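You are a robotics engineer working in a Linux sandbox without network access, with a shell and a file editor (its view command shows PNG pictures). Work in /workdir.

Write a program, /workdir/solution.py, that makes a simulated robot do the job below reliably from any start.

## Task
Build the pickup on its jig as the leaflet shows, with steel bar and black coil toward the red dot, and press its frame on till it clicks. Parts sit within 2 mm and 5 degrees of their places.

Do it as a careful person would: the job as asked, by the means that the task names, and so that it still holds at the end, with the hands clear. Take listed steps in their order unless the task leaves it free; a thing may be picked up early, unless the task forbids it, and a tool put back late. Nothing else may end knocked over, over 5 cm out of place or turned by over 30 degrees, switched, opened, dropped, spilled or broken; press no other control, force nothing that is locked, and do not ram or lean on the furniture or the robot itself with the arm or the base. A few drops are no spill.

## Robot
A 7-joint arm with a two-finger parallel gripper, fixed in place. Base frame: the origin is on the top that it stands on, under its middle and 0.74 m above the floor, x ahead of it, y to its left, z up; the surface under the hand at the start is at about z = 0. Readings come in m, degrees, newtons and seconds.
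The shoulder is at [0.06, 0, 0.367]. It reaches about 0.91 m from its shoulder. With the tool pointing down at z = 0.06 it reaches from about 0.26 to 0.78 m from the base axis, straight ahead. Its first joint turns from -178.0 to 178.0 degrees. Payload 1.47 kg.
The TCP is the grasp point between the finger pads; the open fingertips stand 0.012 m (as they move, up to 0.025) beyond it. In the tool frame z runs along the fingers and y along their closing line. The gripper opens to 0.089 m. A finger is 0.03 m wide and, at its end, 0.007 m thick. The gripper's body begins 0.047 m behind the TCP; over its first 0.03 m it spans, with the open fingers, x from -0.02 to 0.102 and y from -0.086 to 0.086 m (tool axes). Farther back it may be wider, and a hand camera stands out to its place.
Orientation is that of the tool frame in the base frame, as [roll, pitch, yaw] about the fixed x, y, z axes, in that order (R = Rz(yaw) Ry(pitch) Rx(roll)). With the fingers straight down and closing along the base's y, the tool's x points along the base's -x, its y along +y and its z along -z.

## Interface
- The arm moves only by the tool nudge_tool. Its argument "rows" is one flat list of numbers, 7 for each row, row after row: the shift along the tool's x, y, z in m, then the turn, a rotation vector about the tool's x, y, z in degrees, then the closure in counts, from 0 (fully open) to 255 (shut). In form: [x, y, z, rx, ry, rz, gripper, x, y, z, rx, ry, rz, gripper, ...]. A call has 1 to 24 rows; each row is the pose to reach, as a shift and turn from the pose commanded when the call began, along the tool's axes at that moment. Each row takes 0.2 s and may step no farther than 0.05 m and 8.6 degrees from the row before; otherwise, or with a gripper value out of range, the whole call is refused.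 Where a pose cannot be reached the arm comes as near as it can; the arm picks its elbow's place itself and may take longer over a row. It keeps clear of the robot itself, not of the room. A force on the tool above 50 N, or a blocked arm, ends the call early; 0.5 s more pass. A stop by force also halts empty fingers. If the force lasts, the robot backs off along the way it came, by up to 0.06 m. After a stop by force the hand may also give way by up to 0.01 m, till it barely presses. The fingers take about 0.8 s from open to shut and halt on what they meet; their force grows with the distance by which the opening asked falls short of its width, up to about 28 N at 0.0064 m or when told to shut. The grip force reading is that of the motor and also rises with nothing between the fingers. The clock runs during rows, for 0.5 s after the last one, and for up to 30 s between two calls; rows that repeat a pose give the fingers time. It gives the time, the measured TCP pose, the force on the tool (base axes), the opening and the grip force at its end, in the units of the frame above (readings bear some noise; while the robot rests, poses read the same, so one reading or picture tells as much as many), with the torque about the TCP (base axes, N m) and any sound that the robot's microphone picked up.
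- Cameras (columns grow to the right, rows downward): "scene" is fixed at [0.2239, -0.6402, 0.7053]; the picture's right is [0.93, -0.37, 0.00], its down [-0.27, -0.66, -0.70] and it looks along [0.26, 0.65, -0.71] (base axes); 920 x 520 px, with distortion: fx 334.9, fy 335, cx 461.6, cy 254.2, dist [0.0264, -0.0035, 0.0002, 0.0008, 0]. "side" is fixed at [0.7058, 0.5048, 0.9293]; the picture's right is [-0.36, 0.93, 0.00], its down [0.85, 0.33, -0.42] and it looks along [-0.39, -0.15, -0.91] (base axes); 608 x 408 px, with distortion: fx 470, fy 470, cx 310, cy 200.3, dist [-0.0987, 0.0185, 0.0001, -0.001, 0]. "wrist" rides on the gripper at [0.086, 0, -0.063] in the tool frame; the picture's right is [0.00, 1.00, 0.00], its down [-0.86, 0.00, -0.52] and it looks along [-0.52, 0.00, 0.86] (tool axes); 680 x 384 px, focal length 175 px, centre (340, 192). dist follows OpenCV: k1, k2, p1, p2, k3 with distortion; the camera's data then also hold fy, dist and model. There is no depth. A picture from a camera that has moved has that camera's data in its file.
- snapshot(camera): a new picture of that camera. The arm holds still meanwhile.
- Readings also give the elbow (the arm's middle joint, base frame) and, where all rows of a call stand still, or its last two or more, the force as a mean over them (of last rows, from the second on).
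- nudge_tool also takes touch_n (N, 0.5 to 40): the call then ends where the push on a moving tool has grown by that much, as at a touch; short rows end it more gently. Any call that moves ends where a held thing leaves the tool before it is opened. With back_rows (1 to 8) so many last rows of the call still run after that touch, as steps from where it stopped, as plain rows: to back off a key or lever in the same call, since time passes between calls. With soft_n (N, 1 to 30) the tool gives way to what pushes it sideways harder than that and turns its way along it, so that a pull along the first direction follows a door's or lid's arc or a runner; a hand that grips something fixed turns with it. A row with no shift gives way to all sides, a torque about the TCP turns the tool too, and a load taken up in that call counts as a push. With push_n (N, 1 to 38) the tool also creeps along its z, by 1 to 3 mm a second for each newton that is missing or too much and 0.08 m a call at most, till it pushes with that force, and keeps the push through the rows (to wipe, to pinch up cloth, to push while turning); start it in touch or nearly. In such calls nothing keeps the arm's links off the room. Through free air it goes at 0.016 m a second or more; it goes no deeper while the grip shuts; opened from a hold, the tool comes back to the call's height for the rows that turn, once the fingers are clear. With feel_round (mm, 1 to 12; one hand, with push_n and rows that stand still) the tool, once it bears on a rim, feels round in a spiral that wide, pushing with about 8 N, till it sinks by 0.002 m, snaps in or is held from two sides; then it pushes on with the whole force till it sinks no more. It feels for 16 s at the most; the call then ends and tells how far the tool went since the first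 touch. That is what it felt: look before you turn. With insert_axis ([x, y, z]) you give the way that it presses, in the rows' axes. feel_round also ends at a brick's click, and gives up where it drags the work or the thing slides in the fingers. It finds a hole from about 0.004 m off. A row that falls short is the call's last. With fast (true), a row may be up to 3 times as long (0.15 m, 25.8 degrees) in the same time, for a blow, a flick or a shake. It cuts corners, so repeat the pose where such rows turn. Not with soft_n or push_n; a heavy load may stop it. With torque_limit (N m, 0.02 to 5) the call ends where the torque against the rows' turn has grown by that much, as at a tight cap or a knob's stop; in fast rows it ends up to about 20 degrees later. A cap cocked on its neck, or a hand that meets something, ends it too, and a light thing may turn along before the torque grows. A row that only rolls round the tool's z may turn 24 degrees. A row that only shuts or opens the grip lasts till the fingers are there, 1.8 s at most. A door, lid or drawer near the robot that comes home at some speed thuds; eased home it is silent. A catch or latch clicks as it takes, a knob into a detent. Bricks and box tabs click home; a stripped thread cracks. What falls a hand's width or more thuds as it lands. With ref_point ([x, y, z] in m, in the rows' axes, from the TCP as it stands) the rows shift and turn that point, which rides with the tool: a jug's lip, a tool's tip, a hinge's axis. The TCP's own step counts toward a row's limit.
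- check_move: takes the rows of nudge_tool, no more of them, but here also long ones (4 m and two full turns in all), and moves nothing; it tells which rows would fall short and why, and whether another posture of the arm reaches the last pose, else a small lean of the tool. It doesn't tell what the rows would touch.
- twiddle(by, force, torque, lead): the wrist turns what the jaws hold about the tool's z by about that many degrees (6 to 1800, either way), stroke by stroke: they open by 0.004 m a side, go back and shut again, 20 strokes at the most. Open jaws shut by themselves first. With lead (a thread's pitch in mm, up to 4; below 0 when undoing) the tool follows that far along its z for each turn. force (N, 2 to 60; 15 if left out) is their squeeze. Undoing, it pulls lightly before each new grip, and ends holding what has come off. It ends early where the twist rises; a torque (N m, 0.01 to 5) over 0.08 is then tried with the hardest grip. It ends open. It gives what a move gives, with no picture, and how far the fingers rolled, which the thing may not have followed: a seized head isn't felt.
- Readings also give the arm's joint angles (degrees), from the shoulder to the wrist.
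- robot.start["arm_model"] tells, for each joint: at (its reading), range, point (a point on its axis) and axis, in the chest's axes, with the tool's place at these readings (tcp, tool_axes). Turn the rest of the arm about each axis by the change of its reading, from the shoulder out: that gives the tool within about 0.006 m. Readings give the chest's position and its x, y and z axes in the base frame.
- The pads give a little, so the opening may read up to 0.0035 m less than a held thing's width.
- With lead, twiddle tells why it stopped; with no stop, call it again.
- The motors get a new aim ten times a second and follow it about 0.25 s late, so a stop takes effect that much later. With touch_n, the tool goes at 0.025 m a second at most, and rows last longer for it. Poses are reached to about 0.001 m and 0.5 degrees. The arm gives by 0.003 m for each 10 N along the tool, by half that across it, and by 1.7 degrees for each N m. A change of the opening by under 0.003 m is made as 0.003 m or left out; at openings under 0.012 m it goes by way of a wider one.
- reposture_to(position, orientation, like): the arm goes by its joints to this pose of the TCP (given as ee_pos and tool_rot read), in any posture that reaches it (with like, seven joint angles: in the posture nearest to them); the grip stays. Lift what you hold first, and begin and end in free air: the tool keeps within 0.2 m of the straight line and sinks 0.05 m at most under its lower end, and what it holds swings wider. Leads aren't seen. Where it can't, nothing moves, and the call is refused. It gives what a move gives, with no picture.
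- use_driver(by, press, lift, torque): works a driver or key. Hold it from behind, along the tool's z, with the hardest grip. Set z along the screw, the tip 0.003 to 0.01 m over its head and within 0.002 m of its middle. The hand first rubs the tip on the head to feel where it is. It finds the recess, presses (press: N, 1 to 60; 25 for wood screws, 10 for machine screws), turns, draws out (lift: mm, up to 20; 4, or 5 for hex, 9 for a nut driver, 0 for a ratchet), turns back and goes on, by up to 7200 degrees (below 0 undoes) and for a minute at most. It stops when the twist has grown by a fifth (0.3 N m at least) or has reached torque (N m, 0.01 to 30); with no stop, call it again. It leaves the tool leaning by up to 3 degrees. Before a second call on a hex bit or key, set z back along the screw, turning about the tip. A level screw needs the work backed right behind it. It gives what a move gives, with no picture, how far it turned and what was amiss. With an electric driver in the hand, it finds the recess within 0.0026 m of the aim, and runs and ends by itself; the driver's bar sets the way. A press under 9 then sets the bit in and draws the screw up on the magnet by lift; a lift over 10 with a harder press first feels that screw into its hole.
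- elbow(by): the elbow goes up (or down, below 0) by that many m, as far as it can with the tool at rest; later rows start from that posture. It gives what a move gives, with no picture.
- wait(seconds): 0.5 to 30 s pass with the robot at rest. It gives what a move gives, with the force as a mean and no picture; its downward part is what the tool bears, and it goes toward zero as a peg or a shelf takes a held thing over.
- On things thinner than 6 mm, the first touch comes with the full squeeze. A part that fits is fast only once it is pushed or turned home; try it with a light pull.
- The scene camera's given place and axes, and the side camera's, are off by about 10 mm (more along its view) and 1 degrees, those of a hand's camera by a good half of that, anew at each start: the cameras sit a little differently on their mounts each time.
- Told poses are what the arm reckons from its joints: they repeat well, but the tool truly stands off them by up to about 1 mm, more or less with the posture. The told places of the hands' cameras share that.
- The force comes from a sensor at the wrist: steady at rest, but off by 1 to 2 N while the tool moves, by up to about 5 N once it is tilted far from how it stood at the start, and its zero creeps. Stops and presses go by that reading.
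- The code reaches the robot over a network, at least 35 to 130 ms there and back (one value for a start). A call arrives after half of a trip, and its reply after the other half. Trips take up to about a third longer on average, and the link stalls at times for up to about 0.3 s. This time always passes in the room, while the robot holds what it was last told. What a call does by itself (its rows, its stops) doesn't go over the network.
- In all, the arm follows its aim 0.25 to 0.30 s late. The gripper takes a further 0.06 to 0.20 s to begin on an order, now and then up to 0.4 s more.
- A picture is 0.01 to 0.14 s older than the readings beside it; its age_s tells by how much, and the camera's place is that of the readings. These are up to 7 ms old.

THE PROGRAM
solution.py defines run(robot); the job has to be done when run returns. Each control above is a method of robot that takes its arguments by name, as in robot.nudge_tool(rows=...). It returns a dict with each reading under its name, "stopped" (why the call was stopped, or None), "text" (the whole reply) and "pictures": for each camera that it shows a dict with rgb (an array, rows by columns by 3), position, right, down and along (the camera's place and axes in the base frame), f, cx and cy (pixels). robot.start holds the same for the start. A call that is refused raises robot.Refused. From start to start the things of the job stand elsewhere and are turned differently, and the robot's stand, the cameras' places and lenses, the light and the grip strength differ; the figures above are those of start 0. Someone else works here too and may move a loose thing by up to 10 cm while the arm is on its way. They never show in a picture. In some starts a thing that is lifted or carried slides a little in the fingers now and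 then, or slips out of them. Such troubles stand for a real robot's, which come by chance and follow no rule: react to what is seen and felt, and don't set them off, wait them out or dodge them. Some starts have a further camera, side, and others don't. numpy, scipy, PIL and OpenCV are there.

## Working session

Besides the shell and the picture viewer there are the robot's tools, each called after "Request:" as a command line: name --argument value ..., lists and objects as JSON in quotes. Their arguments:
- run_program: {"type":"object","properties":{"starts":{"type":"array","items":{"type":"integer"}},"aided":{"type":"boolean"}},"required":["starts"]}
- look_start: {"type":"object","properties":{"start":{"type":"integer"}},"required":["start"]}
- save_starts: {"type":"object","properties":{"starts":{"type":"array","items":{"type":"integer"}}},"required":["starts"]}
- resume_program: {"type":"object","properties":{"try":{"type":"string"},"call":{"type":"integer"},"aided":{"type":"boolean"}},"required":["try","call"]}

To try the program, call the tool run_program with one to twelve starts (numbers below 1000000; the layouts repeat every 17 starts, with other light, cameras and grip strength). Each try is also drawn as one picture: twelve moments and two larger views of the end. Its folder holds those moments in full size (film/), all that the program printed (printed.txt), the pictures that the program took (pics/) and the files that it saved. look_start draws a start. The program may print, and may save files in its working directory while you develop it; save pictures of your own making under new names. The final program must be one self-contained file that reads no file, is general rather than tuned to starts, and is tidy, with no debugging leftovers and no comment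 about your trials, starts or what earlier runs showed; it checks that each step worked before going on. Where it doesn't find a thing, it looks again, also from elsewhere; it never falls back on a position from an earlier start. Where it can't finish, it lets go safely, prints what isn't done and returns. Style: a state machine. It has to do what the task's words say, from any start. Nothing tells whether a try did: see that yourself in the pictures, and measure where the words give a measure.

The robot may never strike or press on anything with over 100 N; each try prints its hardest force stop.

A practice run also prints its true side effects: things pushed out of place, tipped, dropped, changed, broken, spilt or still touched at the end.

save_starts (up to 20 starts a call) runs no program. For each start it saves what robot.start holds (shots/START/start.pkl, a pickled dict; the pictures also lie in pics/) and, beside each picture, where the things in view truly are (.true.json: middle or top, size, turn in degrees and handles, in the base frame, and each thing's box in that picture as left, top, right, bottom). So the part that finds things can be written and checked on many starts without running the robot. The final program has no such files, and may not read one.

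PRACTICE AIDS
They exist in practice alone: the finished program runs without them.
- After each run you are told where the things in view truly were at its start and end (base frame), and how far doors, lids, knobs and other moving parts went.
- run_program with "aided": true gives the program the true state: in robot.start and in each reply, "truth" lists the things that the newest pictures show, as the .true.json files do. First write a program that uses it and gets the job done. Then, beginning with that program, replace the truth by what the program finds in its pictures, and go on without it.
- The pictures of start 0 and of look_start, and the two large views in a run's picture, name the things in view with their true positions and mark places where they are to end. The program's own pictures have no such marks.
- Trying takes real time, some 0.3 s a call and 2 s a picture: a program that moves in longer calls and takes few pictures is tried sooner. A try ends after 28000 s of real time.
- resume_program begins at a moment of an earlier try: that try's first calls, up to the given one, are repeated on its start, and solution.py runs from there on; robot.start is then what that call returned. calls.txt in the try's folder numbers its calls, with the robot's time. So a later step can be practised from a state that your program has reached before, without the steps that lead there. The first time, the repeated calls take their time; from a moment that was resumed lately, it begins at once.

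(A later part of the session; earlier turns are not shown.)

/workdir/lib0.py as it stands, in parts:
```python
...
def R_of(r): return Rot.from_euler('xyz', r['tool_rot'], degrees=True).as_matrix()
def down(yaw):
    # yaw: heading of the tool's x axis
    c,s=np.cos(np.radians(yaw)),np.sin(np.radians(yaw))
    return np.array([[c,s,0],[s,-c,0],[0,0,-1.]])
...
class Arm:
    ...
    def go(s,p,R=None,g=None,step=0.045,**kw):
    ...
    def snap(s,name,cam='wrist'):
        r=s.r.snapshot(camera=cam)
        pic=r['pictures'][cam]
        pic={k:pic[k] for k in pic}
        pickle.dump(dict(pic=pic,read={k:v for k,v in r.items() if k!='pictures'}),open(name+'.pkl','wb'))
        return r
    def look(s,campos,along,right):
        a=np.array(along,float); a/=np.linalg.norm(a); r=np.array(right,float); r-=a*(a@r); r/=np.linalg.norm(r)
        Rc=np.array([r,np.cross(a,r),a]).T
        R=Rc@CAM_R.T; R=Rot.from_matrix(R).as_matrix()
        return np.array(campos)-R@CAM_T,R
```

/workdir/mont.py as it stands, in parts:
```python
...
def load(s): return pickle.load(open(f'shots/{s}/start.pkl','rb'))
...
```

Request:
run_program --starts '[3]' --aided true

```text
start 3: the program ran to its end; ended at 3 s after 3 calls; force stops 0; side effects: none; picture: runs/002_start3/film.png
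truly, at the start (base frame, m): brass baseplate middle [0.466, -0.089, 0.014], turned 49.0 degrees; bar magnet middle [0.538, -0.009, 0.003], turned 174.0 degrees; steel keeper bar middle [0.433, 0.223, 0.003], turned 154.0 degrees; maple spacer middle [0.675, -0.044, 0.003], turned -89.0 degrees; black coil middle [0.698, 0.05, 0.007], turned 139.0 degrees; cream coil middle [0.585, 0.243, 0.006], turned -19.0 degrees; walnut face plate middle [0.62, 0.007, 0.018], turned 0.0 degrees; nickel pickup frame middle [0.323, -0.078, 0.012], turned -122.0 degrees; leaflet middle [0.431, 0.4, 0.133], turned -2.0 degrees
truly, at the end (base frame, m): brass baseplate middle [0.466, -0.089, 0.014], turned 49.0 degrees; bar magnet middle [0.538, -0.009, 0.003], turned 174.0 degrees; steel keeper bar middle [0.433, 0.223, 0.003], turned 154.0 degrees; maple spacer middle [0.675, -0.044, 0.003], turned -89.0 degrees; black coil middle [0.698, 0.05, 0.007], turned 139.0 degrees; cream coil middle [0.585, 0.243, 0.006], turned -19.0 degrees; walnut face plate middle [0.62, 0.007, 0.018], turned 0.0 degrees; nickel pickup frame middle [0.323, -0.078, 0.012], turned -122.0 degrees; leaflet middle [0.431, 0.4, 0.133], turned -2.0 degrees
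 [-8.32667268e-17  3.34489263e-01 -9.42399561e-01] [-1.38777878e-17 -9.42399561e-01 -3.34489263e-01]
[0.561      0.31702068 0.18456339] [-2.77555756e-16  9.89973681e-01 -1.41251939e-01] [2.77555756e-16 1.41251939e-01 9.89973681e-01]
[0.561      0.33131919 0.1775949 ] [-8.32667268e-17  3.34489263e-01 -9.42399561e-01] [-1.38777878e-17 -9.42399561e-01 -3.34489263e-01]
[0.561      0.27942068 0.11416339] [-2.77555756e-16  9.89973681e-01 -1.41251939e-01] [2.77555756e-16 1.41251939e-01 9.89973681e-01]
[0.431      0.33131919 0.1775949 ] [-8.32667268e-17  3.34489263e-01 -9.42399561e-01] [-1.38777878e-17 -9.42399561e-01 -3.34489263e-01]
[0.431      0.27942068 0.11416339] [-2.77555756e-16  9.89973681e-01 -1.41251939e-01] [2.77555756e-16 1.41251939e-01 9.89973681e-01]
[0.301      0.33131919 0.1775949 ] [-8.32667268e-17  3.34489263e-01 -9.42399561e-01] [-1.38777878e-17 -9.42399561e-01 -3.34489263e-01]
[0.301      0.27942068 0.11416339] [-2.77555756e-16  9.89973681e-01 -1.41251939e-01] [2.77555756e-16 1.41251939e-01 9.89973681e-01]
{'stopped': None, 'text': 'every row is in reach', 'every row is in reach': '', 'truth': [{'name': 'brass baseplate', 'centre': [0.466, -0.089, 0.014], 'size': [0.087, 0.042, 0.027], 'yaw': 49.0, 'tilt': 0, 'foot_top_z': [0.0, 0.027]}, {'name': 'bar magnet', 'centre': [0.538, -0.009, 0.003], 'size': [0.058, 0.01, 0.006], 'yaw': 174.0, 'tilt': 0, 'foot_top_z': [0.0, 0.006]}, {'name': 'steel keeper bar', 'centre': [0.433, 0.223, 0.003], 'size': [0.058, 0.007, 0.006], 'yaw': 154.0, 'tilt': 0, 'foot_top_z': [0.0, 0.006]}, {'name': 'maple spacer', 'centre': [0.675, -0.044, 0.003], 'size': [0.058, 0.007, 0.006], 'yaw': -89.0, 'tilt': 0, 'foot_top_z': [0.0, 0.006]}, {'name': 'black coil', 'centre': [0.698, 0.05, 0.007], 'size': [0.064, 0.018, 0.015], 'yaw': 139.0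, 'tilt': 0, 'foot_top_z': [0.0, 0.015]}, {'name': 'cream coil', 'centre': [0.585, 0.243, 0.006], 'size': [0.064, 0.018, 0.011], 'yaw': -19.0, 'tilt': 0, 'foot_top_z': [0.0, 0.011]}, {'name': 'walnut face plate', 'centre': [0.62, 0.007, 0.018], 'size': [0.068, 0.037, 0.003], 'yaw': 0.0, 'tilt': 0, 'foot_top_z': [0.016, 0.019]}, {'name': 'nickel pickup frame', 'centre': [0.323, -0.078, 0.012], 'size': [0.073, 0.042, 0.024], 'yaw': -122.0, 'tilt': 0, 'foot_top_z': [0.0, 0.024]}, {'name': 'leaflet', 'centre': [0.431, 0.4, 0.133], 'size': [0.42, 0.193, 0.265], 'yaw': -2.0, 'tilt': 0, 'foot_top_z': [0.0, 0.265]}], 'pictures': {}}
taken dict_keys(['stopped', 'text', 'taken', 'truth', 'pictures'])
```

```bash
cd /workdir; find runs -type f | head -50; cat runs/002_start3/calls.txt | cut -c1-300; cut -c1-600 runs/002_start3/printed.txt | head -30
```

```text
runs/002_start3/film/01_0s.png
runs/002_start3/film/03_0s.png
runs/002_start3/film/11_3s.png
runs/002_start3/film/07_3s.png
runs/002_start3/film/10_3s.png
runs/002_start3/film/06_3s.png
runs/002_start3/film/02_0s.png
runs/002_start3/film/09_3s.png
runs/002_start3/film/00_0s.png
runs/002_start3/film/04_0s.png
runs/002_start3/film/08_3s.png
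runs/002_start3/film/05_0s.png
runs/002_start3/calls.txt
runs/002_start3/solution.py
runs/002_start3/printed.txt
runs/002_start3/a0.pkl
runs/002_start3/pics/000_scene.png
runs/002_start3/pics/000_wrist.json
runs/002_start3/pics/000_scene.json
runs/002_start3/pics/000_wrist.png
runs/002_start3/pics/003_wrist.png
runs/002_start3/pics/003_wrist.json
runs/002_start3/pics/000_side.json
runs/002_start3/pics/000_side.png
runs/002_start3/film.png
1 3.0 s nudge_tool
2 3.0 s check_move
3 3.1 s snapshot
[{'name': 'brass baseplate', 'centre': [0.466, -0.089, 0.014], 'size': [0.087, 0.042, 0.027], 'yaw': 49.0, 'tilt': 0, 'foot_top_z': [0.0, 0.027]}, {'name': 'bar magnet', 'centre': [0.538, -0.009, 0.003], 'size': [0.058, 0.01, 0.006], 'yaw': 174.0, 'tilt': 0, 'foot_top_z': [0.0, 0.006]}, {'name': 'steel keeper bar', 'centre': [0.433, 0.223, 0.003], 'size': [0.058, 0.007, 0.006], 'yaw': 154.0, 'tilt': 0, 'foot_top_z': [0.0, 0.006]}, {'name': 'maple spacer', 'centre': [0.675, -0.044, 0.003], 'size': [0.058, 0.007, 0.006], 'yaw': -89.0, 'tilt': 0, 'foot_top_z': [0.0, 0.006]}, {'name': 'black coil'
ERR [ 0.0085 -0.0019  0.0032] t: 3.0
ee_pos: [0.4385, 0.1181, 0.3332]
tool_rot: [179.8, 0.0, -103.5]
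contact_force: [-0.1, 0.0, 0.0]
wrist_torque: [0.0, 0.0, 0.0]
finger_gap: 0.0888
gripper_force: 0.1
joint angles: [152.1, -115.6, -32.9, 121.2, -87.1, 150.6, -175.6]
elbow: [0.324, -0.107, 0.28]
out of reach, approached as far as the arm can: row 11 (row 11: joint 2, 7 at its end (1 is at the shoulder); short by 0.004 m and 6.0 degrees)
joints allow a turn about the tool's z of: [350.0, 0.0]
chest position: [-0.0001, 0.0001, 0.3669]
chest axes: [[1.0, 0.0001, 0.0], [-0.0001, 1.0, 0.0], [0.0, 0.0, 1.0]]
1.6671252250671387 t: 3.0
ee_pos: [0.4385, 0.1181, 0.3332]
tool_rot: [179.8, 0.0, -103.5]
contact_force: [-0.1, 0.0, 0.0]
wrist_torque: [0.0, 0.0, 0.0]
finger_gap: 0.0888
gripper_force: 0.1
joint angles: [152.1, -115.6, -32.9, 121.2, -87.1, 150.6, -175.6]
elbow: [0.324, -0.107, 0.28]
out of reach, approached as far as the arm can: row 11 (row 11: joint 2, 7 at its end (1 is at the shoulder); short by 0.004 m and 6.0 degrees)
joints allow a turn about the tool's z of: [350.0, 0.0]
chest position: [-0.0001, 0.0001, 0.3669]
chest axes: [[1.0, 0.0001, 0.0], [-0.0001, 1.0, 0.0], [0.0, 0.0, 1.0]] []
[0.431      0.27561919 0.2638949 ] [-8.32667268e-17  3.34489263e-01 -9.42399561e-01] [-1.38777878e-17 -9.42399561e-01 -3.34489263e-01]
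[0.431      0.22372068 0.20046339] [-2.77555756e-16  9.89973681e-01 -1.41251939e-01] [2.77555756e-16 1.41251939e-01 9.89973681e-01]
[0.301      0.36891919 0.2479949 ] [-8.32667268e-17  3.34489263e-01 -9.42399561e-01] [-1.38777878e-17 -9.42399561e-01 -3.34489263e-01]
```

```bash
cd /workdir; cat >> lib0.py <<'E'
    def repose(s,p,R):
        az=np.degrees(np.arctan2(p[1],p[0]-0.06)); h=np.degrees(np.arctan2(R[1,0],R[0,0]))
        j7=(az-h+180)%360-180
        s.last=s.r.reposture_to(position=[float(x) for x in p],orientation=[float(x) for x in Rot.from_matrix(R).as_euler('xyz',degrees=True)],like=[az,0,0,120,0,60,j7])
        s.p=np.array(s.last['ee_pos']); s.R=R_of(s.last)
        print(s.last['text'])
E
cat lib0.py > solution.py; cat >> solution.py <<'E'
def run(robot):
    a=Arm(robot)
    a.repose([0.43,0.15,0.33],down(-90))
    a.snap('a0')
    n=np.array([0,-0.88,0.47]); up=np.array([0,0.47,0.88]); c=np.array([0.431,0.37,0.133])
    for k,(u,v,d) in enumerate([(0,0.03,0.24),(-0.14,0.08,0.14),(-0.05,0.08,0.14),(0.05,0.08,0.14),(0.14,0.08,0.14),(0.14,-0.0,0.14),(0.05,0.0,0.14),(-0.05,0.0,0.14),(-0.14,0.0,0.14),(-0.14,-0.06,0.14),(0.0,-0.06,0.14),(0.14,-0.06,0.14)]):
        p,R=a.look(c+np.array([u,0,0])+v*up+d*n,-n+np.array([0,0,-0.15]),[-1,0,0])
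        print(p)
        a.go(p,R)
        a.snap(f'l{k}')
E
python3 - <<'E'
import sys; sys.path.insert(0,'/workdir')
from lib0 import *
n=np.array([0,-0.88,0.47]); up=np.array([0,0.47,0.88]); c=np.array([0.431,0.37,0.133])
for right in ([-1,0,0],[1,0,0]):
    p,R=Arm.look(None,c+0.14*n,-n+np.array([0,0,-0.15]),right); print(p,R, (p-c)@n)
E
```

```text
[0.431      0.35085533 0.17561621] [[-2.15105711e-16 -1.00000000e+00 -1.94289029e-16]
 [-9.15911782e-01  1.17961196e-16  4.01379629e-01]
 [-4.01379629e-01  2.77555756e-16 -9.15911782e-01]] 0.036876926396255845
[0.431      0.30365169 0.10861749] [[-5.55111512e-17  1.00000000e+00  5.55111512e-17]
 [ 6.97099209e-02 -5.55111512e-17  9.97567304e-01]
 [ 9.97567304e-01  5.55111512e-17 -6.97099209e-02]] 0.04692673425021558
```

View /workdir/runs/002_start3/film.png

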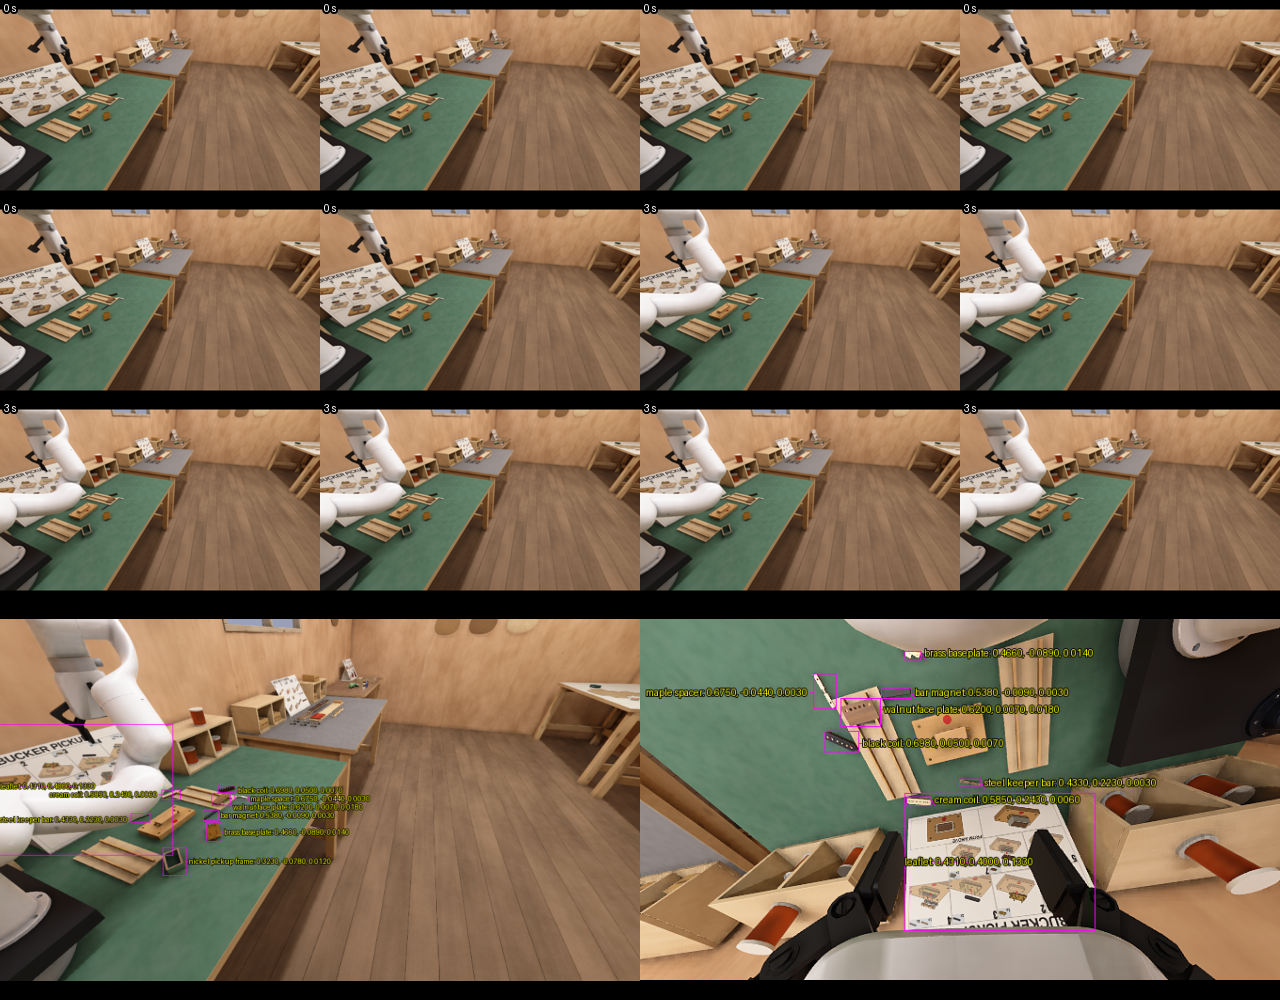

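Request:
run_program --starts '[3]'

```text
start 3: the program ran to its end; ended at 25 s after 26 calls; force stops 0; side effects: none; picture: runs/003_start3/film.png
truly, at the start (base frame, m): brass baseplate middle [0.466, -0.089, 0.014], turned 49.0 degrees; bar magnet middle [0.538, -0.009, 0.003], turned 174.0 degrees; steel keeper bar middle [0.433, 0.223, 0.003], turned 154.0 degrees; maple spacer middle [0.675, -0.044, 0.003], turned -89.0 degrees; black coil middle [0.698, 0.05, 0.007], turned 139.0 degrees; cream coil middle [0.585, 0.243, 0.006], turned -19.0 degrees; walnut face plate middle [0.62, 0.007, 0.018], turned 0.0 degrees; nickel pickup frame middle [0.323, -0.078, 0.012], turned -122.0 degrees; leaflet middle [0.431, 0.4, 0.133], turned -2.0 degrees
truly, at the end (base frame, m): brass baseplate middle [0.466, -0.089, 0.014], turned 49.0 degrees; bar magnet middle [0.538, -0.009, 0.003], turned 174.0 degrees; steel keeper bar middle [0.433, 0.223, 0.003], turned 154.0 degrees; maple spacer middle [0.675, -0.044, 0.003], turned -89.0 degrees; black coil middle [0.698, 0.05, 0.007], turned 139.0 degrees; cream coil middle [0.585, 0.243, 0.006], turned -19.0 degrees; walnut face plate middle [0.62, 0.007, 0.018], turned 0.0 degrees; nickel pickup frame middle [0.323, -0.078, 0.012], turned -122.0 degrees; leaflet middle [0.431, 0.4, 0.133], turned -2.0 degrees; copper wire spool middle [0.84, 0.384, 0.052], turned 0.0 degrees; copper wire spool middle [0.95, 0.372, 0.22], turned 0.0 degrees; copper wire spool middle [1.01, 0.372, 0.052], turned 0.0 degrees
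t: 5.7
ee_pos: [0.4304, 0.1503, 0.33]
tool_rot: [-180.0, -0.2, -90.1]
contact_force: [0.0, -0.1, 0.1]
wrist_torque: [0.01, 0.0, 0.0]
finger_gap: 0.0888
gripper_force: 0.1
joint angles: [21.3, -13.3, 0.8, 130.5, 0.0, 62.9, 112.2]
elbow: [0.044, -0.005, 0.664]
chest position: [-0.0001, 0.0001, 0.3669]
chest axes: [[1.0, 0.0, 0.0], [0.0, 1.0, 0.0], [0.0, 0.0, 1.0]]
[0.431      0.27695533 0.24901621]
[0.291      0.38845533 0.24601621]
[0.381      0.38845533 0.24601621]
[0.481      0.38845533 0.24601621]
[0.571      0.38845533 0.24601621]
[0.571      0.35085533 0.17561621]
[0.481      0.35085533 0.17561621]
[0.381      0.35085533 0.17561621]
[0.291      0.35085533 0.17561621]
[0.291      0.32265533 0.12281621]
[0.431      0.32265533 0.12281621]
[0.571      0.32265533 0.12281621]
```

```bash
cd /workdir; cat > rectleaf.py <<'E'
import pickle,cv2,numpy as np
from scipy.spatial.transform import Rotation as Rot
Rz=Rot.from_euler('z',-2,degrees=True).as_matrix()
n=Rz@np.array([0,-0.891,0.454]); up=Rz@np.array([0,0.454,0.891]); ex=Rz@np.array([1.,0,0]); c=np.array([0.430,0.371,0.133])
S=4000
U,V=np.meshgrid(np.arange(-0.22,0.22,1/S),np.arange(0.16,-0.16,-1/S))
P=c+U[...,None]*ex+V[...,None]*up
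best=np.zeros(U.shape); out=np.zeros(U.shape+(3,),np.uint8)
for k in range(12):
    p=pickle.load(open(f'runs/003_start3/l{k}.pkl','rb'))['pic']
    Q=(P-p['position'])@np.array([p['right'],p['down'],p['along']]).T
    u=p['cx']+p['f']*Q[...,0]/Q[...,2]; v=p['cy']+p['f']*Q[...,1]/Q[...,2]
    im=cv2.remap(p['rgb'],u.astype(np.float32),v.astype(np.float32),cv2.INTER_CUBIC)
    sc=1/np.linalg.norm(Q,axis=2)*(v>2)*(v<215)*(u>0)*(u<680)
    m=sc>best; out[m]=im[m]; best[m]=sc[m]
cv2.imwrite('v/leaf.png',out[...,::-1])
E
python3 rectleaf.py
```

```text
(no output)
```

View /workdir/v/leaf.png

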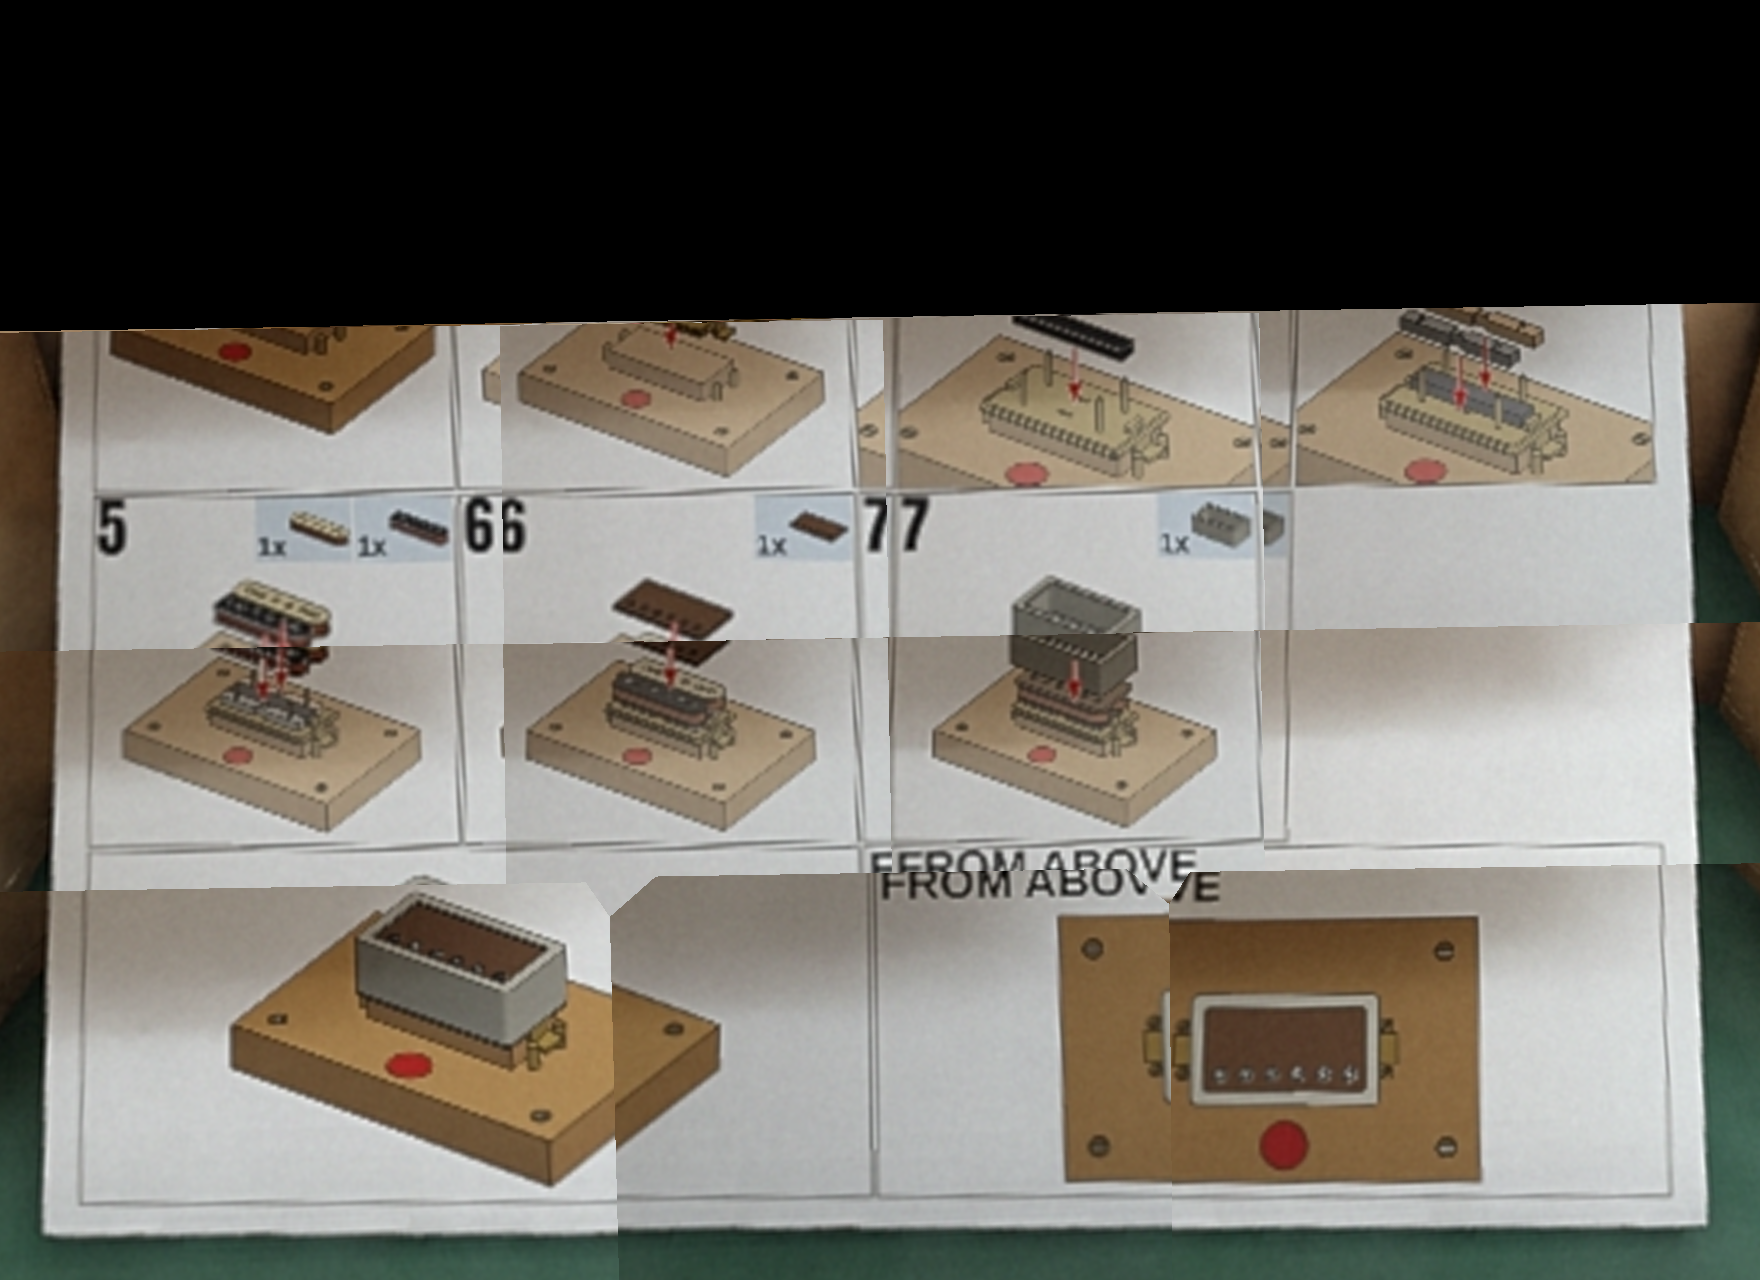

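```bash
cd /workdir; python3 - <<'E'
import pickle,cv2,numpy as np
ims=[]
for k in [1,2,3,4]:
    p=pickle.load(open(f'runs/003_start3/l{k}.pkl','rb'))['pic']
    im=p['rgb'][::-1,::-1,::-1][40:260,230:450]
    ims.append(cv2.resize(im,None,fx=4,fy=4,interpolation=cv2.INTER_CUBIC))
cv2.imwrite('v/a.png',np.vstack([np.hstack(ims[:2]),np.hstack(ims[2:])]))
E
```

```text
(no output)
```

View /workdir/v/a.png

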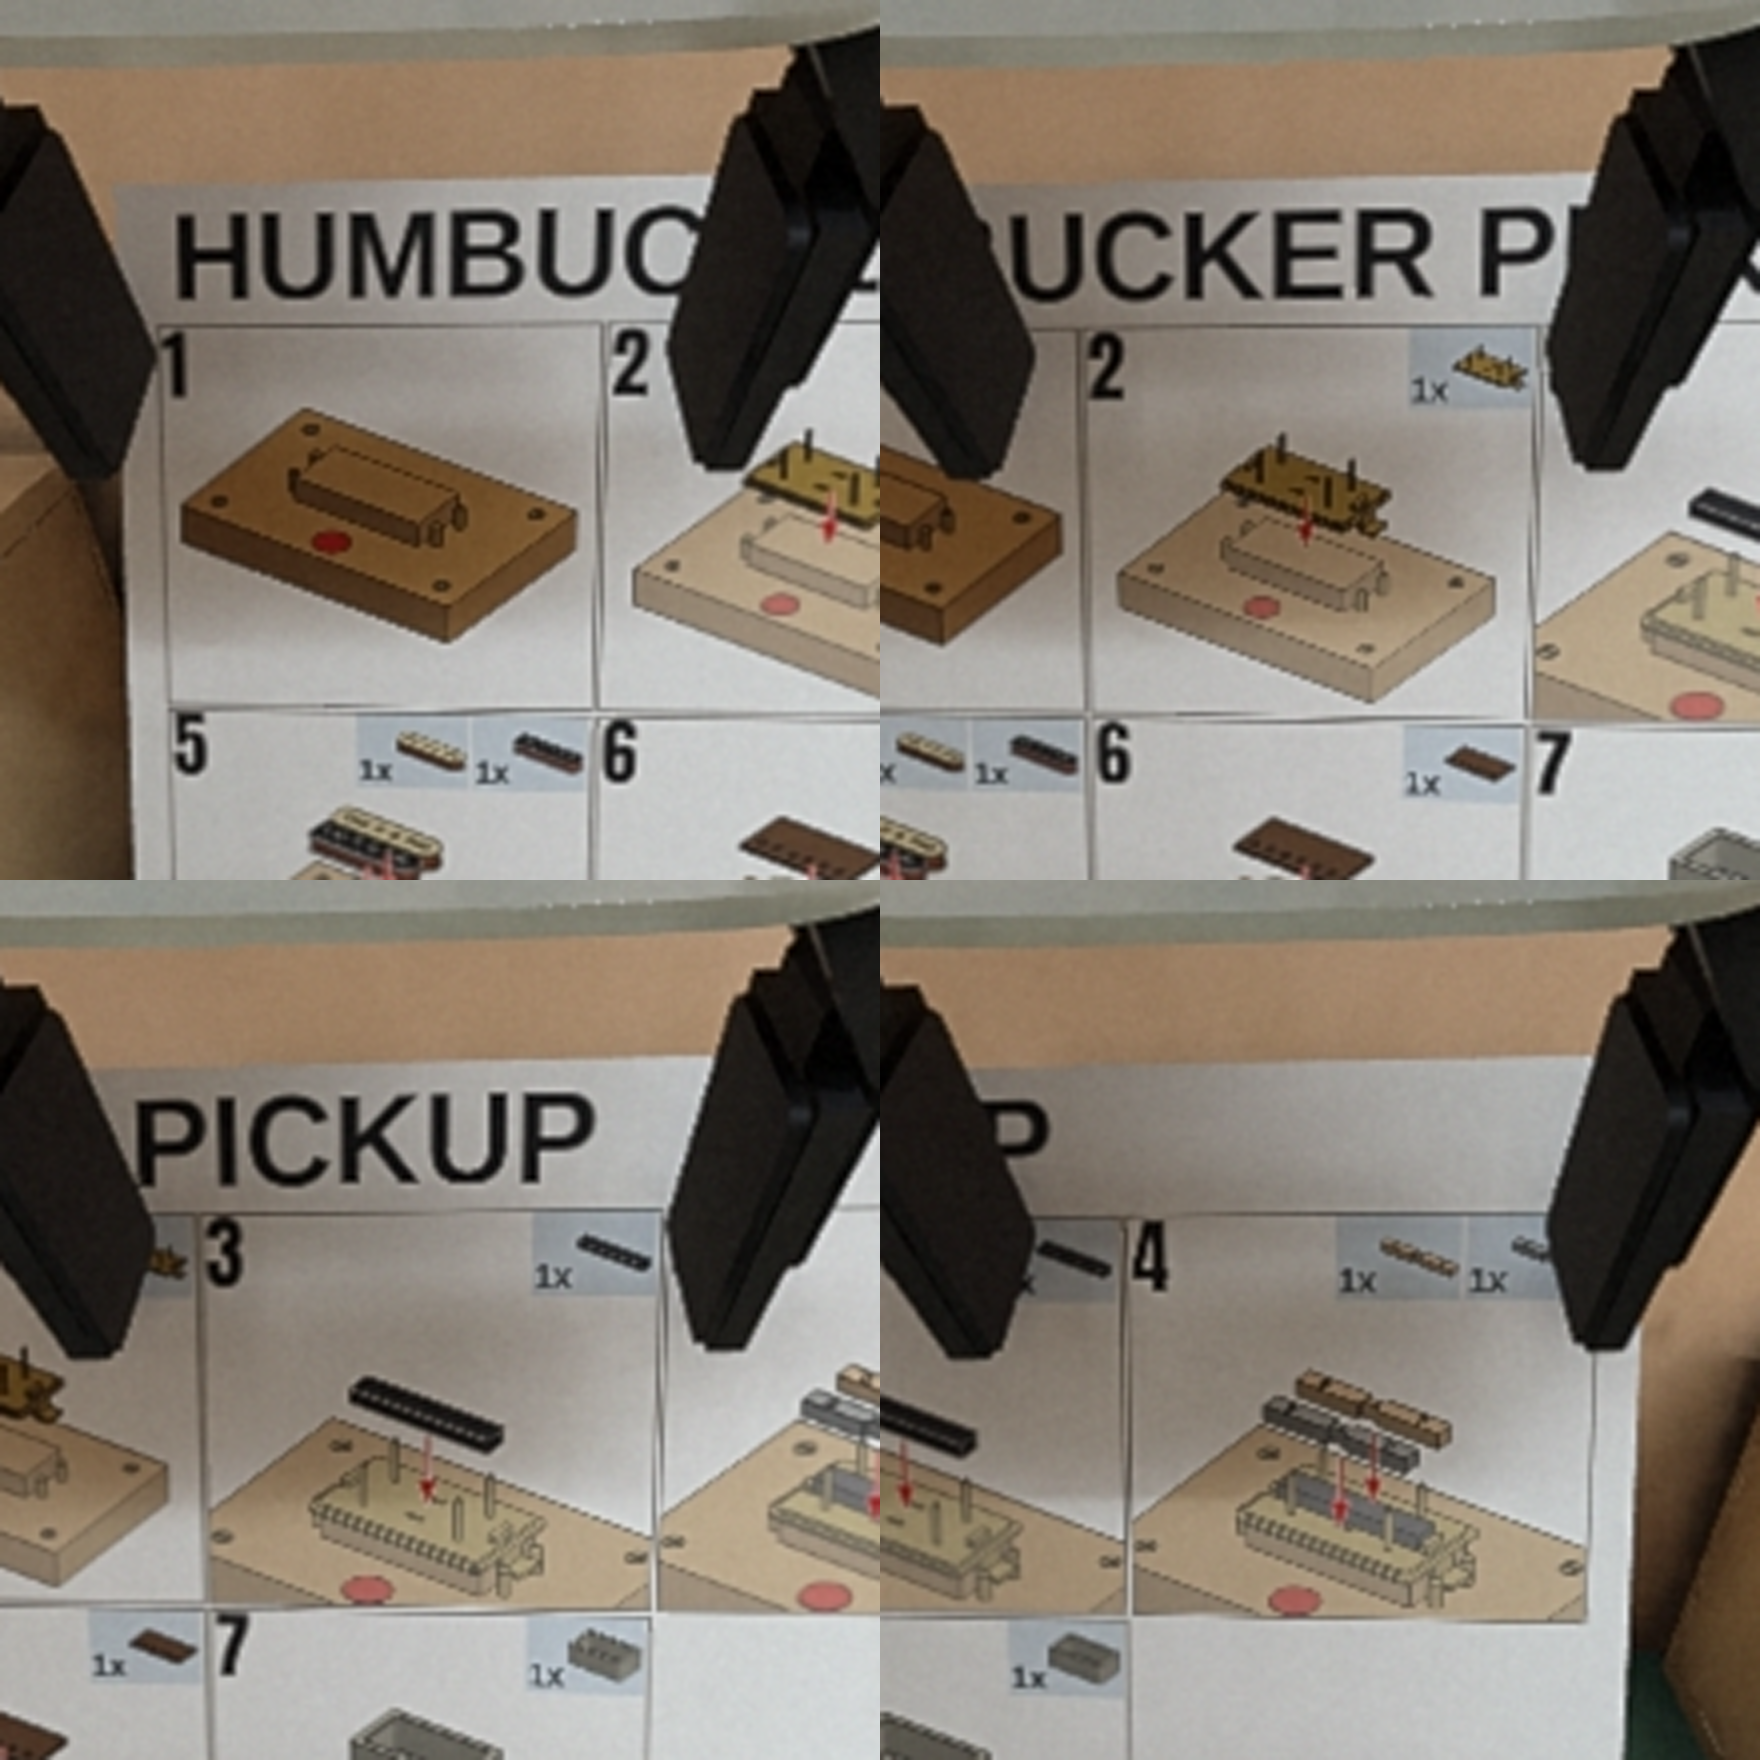

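```bash
cd /workdir; python3 - <<'E'
import pickle,numpy as np,cv2
for s in range(17):
    d=pickle.load(open(f'shots/{s}/start.pkl','rb'))
    p=d['pictures']['wrist']; im=p['rgb'].astype(float)
    r=(im[...,0]>1.9*im[...,1])&(im[...,0]>1.9*im[...,2])&(im[...,0]>110)&(im[...,2]>0.7*im[...,1])
    n,l,st,c=cv2.connectedComponentsWithStats(r.astype(np.uint8))
    o=[]
    for k in range(1,n):
        if st[k,4]>15:
            ray=p['right']*(c[k,0]-p['cx'])/p['f']+p['down']*(c[k,1]-p['cy'])/p['f']+p['along']
            o.append((np.round(p['position']+ray*(0.02-p['position'][2])/ray[2],3)[:2].tolist(),int(st[k,4])))
    print(s,o)
E
cat lib0.py > solution.py; cat >> solution.py <<'E'
def run(robot):
    a=Arm(robot)
    T={t['name']:t for t in robot.start['truth']}
    T['jig']=dict(centre=[0.47,0.067,0.03],yaw=0)
    a.repose([0.43,0.05,0.25],down(0))
    import builtins
    print=lambda *x:None
    for name in ['jig','brass baseplate','bar magnet','nickel pickup frame','walnut face plate','maple spacer','black coil','steel keeper bar','cream coil']:
        t=T[name]; c=np.array(t['centre']); short=name.split()[-1] if 'coil' not in name else name.split()[0]
        hs=[-130,-90,-45,0,45,90,130] if c[1]<0.15 else [-120,-90,-60]
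        for h in hs:
            R=down(h)
            for k,(off,z) in enumerate([(0.0,0.062),(0.07,0.062)]):
                cam=np.array([c[0],c[1],0])+off*R[:,0]
                p=cam-0.086*R[:,0]; p[2]=z
                if np.hypot(p[0],p[1])>0.76 or np.hypot(p[0],p[1])<0.29 or p[1]>0.26: continue
                if np.linalg.norm(p-a.p)>0.12 or Rot.from_matrix(a.R.T@R).magnitude()>1:
                    a.go([a.p[0],a.p[1],0.14])
                    h0=np.degrees(np.arctan2(a.R[1,0],a.R[0,0]))
                    a.go((a.p+[p[0],p[1],0.14])/2,down((h+h0)/2))
                    a.go([p[0],p[1],0.14],R)
                a.go(p,R)
                a.snap(f'{short}_{h}_{k}')
E
```

```text
0 [([0.09, 0.56], 43), ([0.252, 0.692], 32), ([0.347, 0.437], 37), ([1.33, 1.449], 88)]
1 [([0.344, 0.069], 34)]
2 []
3 [([0.45, 0.059], 47)]
4 [([0.211, 0.471], 25), ([0.401, 0.045], 46)]
5 [([0.323, -0.166], 48)]
6 [([0.332, 0.401], 64), ([0.391, 0.161], 84), ([0.555, 0.385], 32), ([1.807, 0.194], 91)]
7 [([0.282, 0.641], 74), ([0.497, 0.057], 40)]
8 [([0.472, 0.354], 37)]
9 [([0.348, 0.109], 36)]
10 [([0.333, 0.432], 26), ([1.306, 1.43], 74)]
11 []
12 [([0.326, 0.511], 65), ([0.398, 0.003], 58)]
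13 [([0.33, -0.232], 117), ([1.319, -1.243], 181)]
14 [([0.289, 0.58], 17), ([0.501, 0.111], 38), ([1.932, 0.132], 64)]
15 [([0.337, 0.387], 33), ([0.453, 0.007], 76), ([1.856, 0.029], 35)]
16 []
```

```bash
cd /workdir; sed -i 's/centre=\[0.47,0.067,0.03\]/centre=[0.45,0.095,0.03]/' solution.py
```

```text
(no output)
```

Request:
run_program --starts '[3]' --aided true

```text
start 3: the program ran to its end; ended at 233 s after 230 calls; force stops 0; side effects: none; picture: runs/004_start3/film.png
truly, at the start (base frame, m): brass baseplate middle [0.466, -0.089, 0.014], turned 49.0 degrees; bar magnet middle [0.538, -0.009, 0.003], turned 174.0 degrees; steel keeper bar middle [0.433, 0.223, 0.003], turned 154.0 degrees; maple spacer middle [0.675, -0.044, 0.003], turned -89.0 degrees; black coil middle [0.698, 0.05, 0.007], turned 139.0 degrees; cream coil middle [0.585, 0.243, 0.006], turned -19.0 degrees; walnut face plate middle [0.62, 0.007, 0.018], turned 0.0 degrees; nickel pickup frame middle [0.323, -0.078, 0.012], turned -122.0 degrees; leaflet middle [0.431, 0.4, 0.133], turned -2.0 degrees
truly, at the end (base frame, m): brass baseplate middle [0.466, -0.089, 0.014], turned 49.0 degrees; bar magnet middle [0.538, -0.009, 0.003], turned 174.0 degrees; steel keeper bar middle [0.433, 0.223, 0.003], turned 154.0 degrees; maple spacer middle [0.675, -0.044, 0.003], turned -89.0 degrees; black coil middle [0.698, 0.05, 0.007], turned 139.0 degrees; cream coil middle [0.585, 0.243, 0.006], turned -19.0 degrees; walnut face plate middle [0.62, 0.007, 0.018], turned 0.0 degrees; nickel pickup frame middle [0.323, -0.078, 0.012], turned -122.0 degrees; leaflet middle [0.431, 0.4, 0.133], turned -2.0 degrees; copper wire spool middle [0.84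, 0.384, 0.052], turned 0.0 degrees; copper wire spool middle [0.95, 0.372, 0.22], turned 0.0 degrees; copper wire spool middle [1.01, 0.372, 0.052], turned 0.0 degrees
t: 3.7
ee_pos: [0.43, 0.0498, 0.2498]
tool_rot: [179.9, 0.0, 0.0]
contact_force: [-0.1, -0.1, 0.2]
wrist_torque: [0.01, 0.0, 0.0]
finger_gap: 0.0888
gripper_force: 0.1
joint angles: [8.7, -12.4, -1.0, 143.7, -0.4, 48.7, 8.0]
elbow: [0.049, -0.003, 0.664]
chest position: [-0.0001, 0.0001, 0.3669]
chest axes: [[1.0, 0.0, 0.0], [0.0, 1.0, 0.0], [0.0, 0.0, 1.0]]
```

```bash
cd /workdir; ls runs/004_start3/*.pkl | wc -l; cat > crop.py <<'E'
import pickle,cv2,numpy as np,glob,sys
def load(f): return pickle.load(open(f,'rb'))['pic']
def virt(p,c,half=0.05,n=440):
    # virtual pinhole view looking at c
    a=np.array(c)-p['position']; d=np.linalg.norm(a); a/=d
    r=p['right']-a*(a@p['right']); r/=np.linalg.norm(r); dn=np.cross(a,r)
    U,V=np.meshgrid(np.linspace(-half,half,n),np.linspace(-half,half,n))
    Q=(a*d+U[...,None]*r+V[...,None]*dn)@np.array([p['right'],p['down'],p['along']]).T
    u=p['cx']+p['f']*Q[...,0]/Q[...,2]; v=p['cy']+p['f']*Q[...,1]/Q[...,2]
    return cv2.remap(p['rgb'],u.astype(np.float32),v.astype(np.float32),cv2.INTER_CUBIC)[...,::-1].copy()
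def sheet(ims,cols,name):
    while len(ims)%cols: ims.append(ims[0]*0)
    cv2.imwrite(name,np.vstack([np.hstack(ims[i:i+cols]) for i in range(0,len(ims),cols)]))
if __name__=='__main__':
    C=dict(jig=[0.45,0.095,0.03],baseplate=[0.466,-0.089,0.014],magnet=[0.538,-0.009,0.003],bar=[0.433,0.223,0.003],spacer=[0.675,-0.044,0.003],black=[0.698,0.05,0.007],cream=[0.585,0.243,0.006],plate=[0.62,0.007,0.018],frame=[0.323,-0.078,0.012])
    for k,c in C.items():
        ims=[]
        for f in sorted(glob.glob(f'runs/004_start3/{k}_*.pkl')):
            im=virt(load(f),c,0.08 if k=='jig' else 0.052 if k in('baseplate','frame') else 0.042)
            cv2.putText(im,f.split('/')[-1][:-4],(5,20),0,0.6,(0,255,255),1); ims.append(im)
        sheet(ims[:12],4,f'v/{k}.png')
E
python3 crop.py
```

```text
101
```

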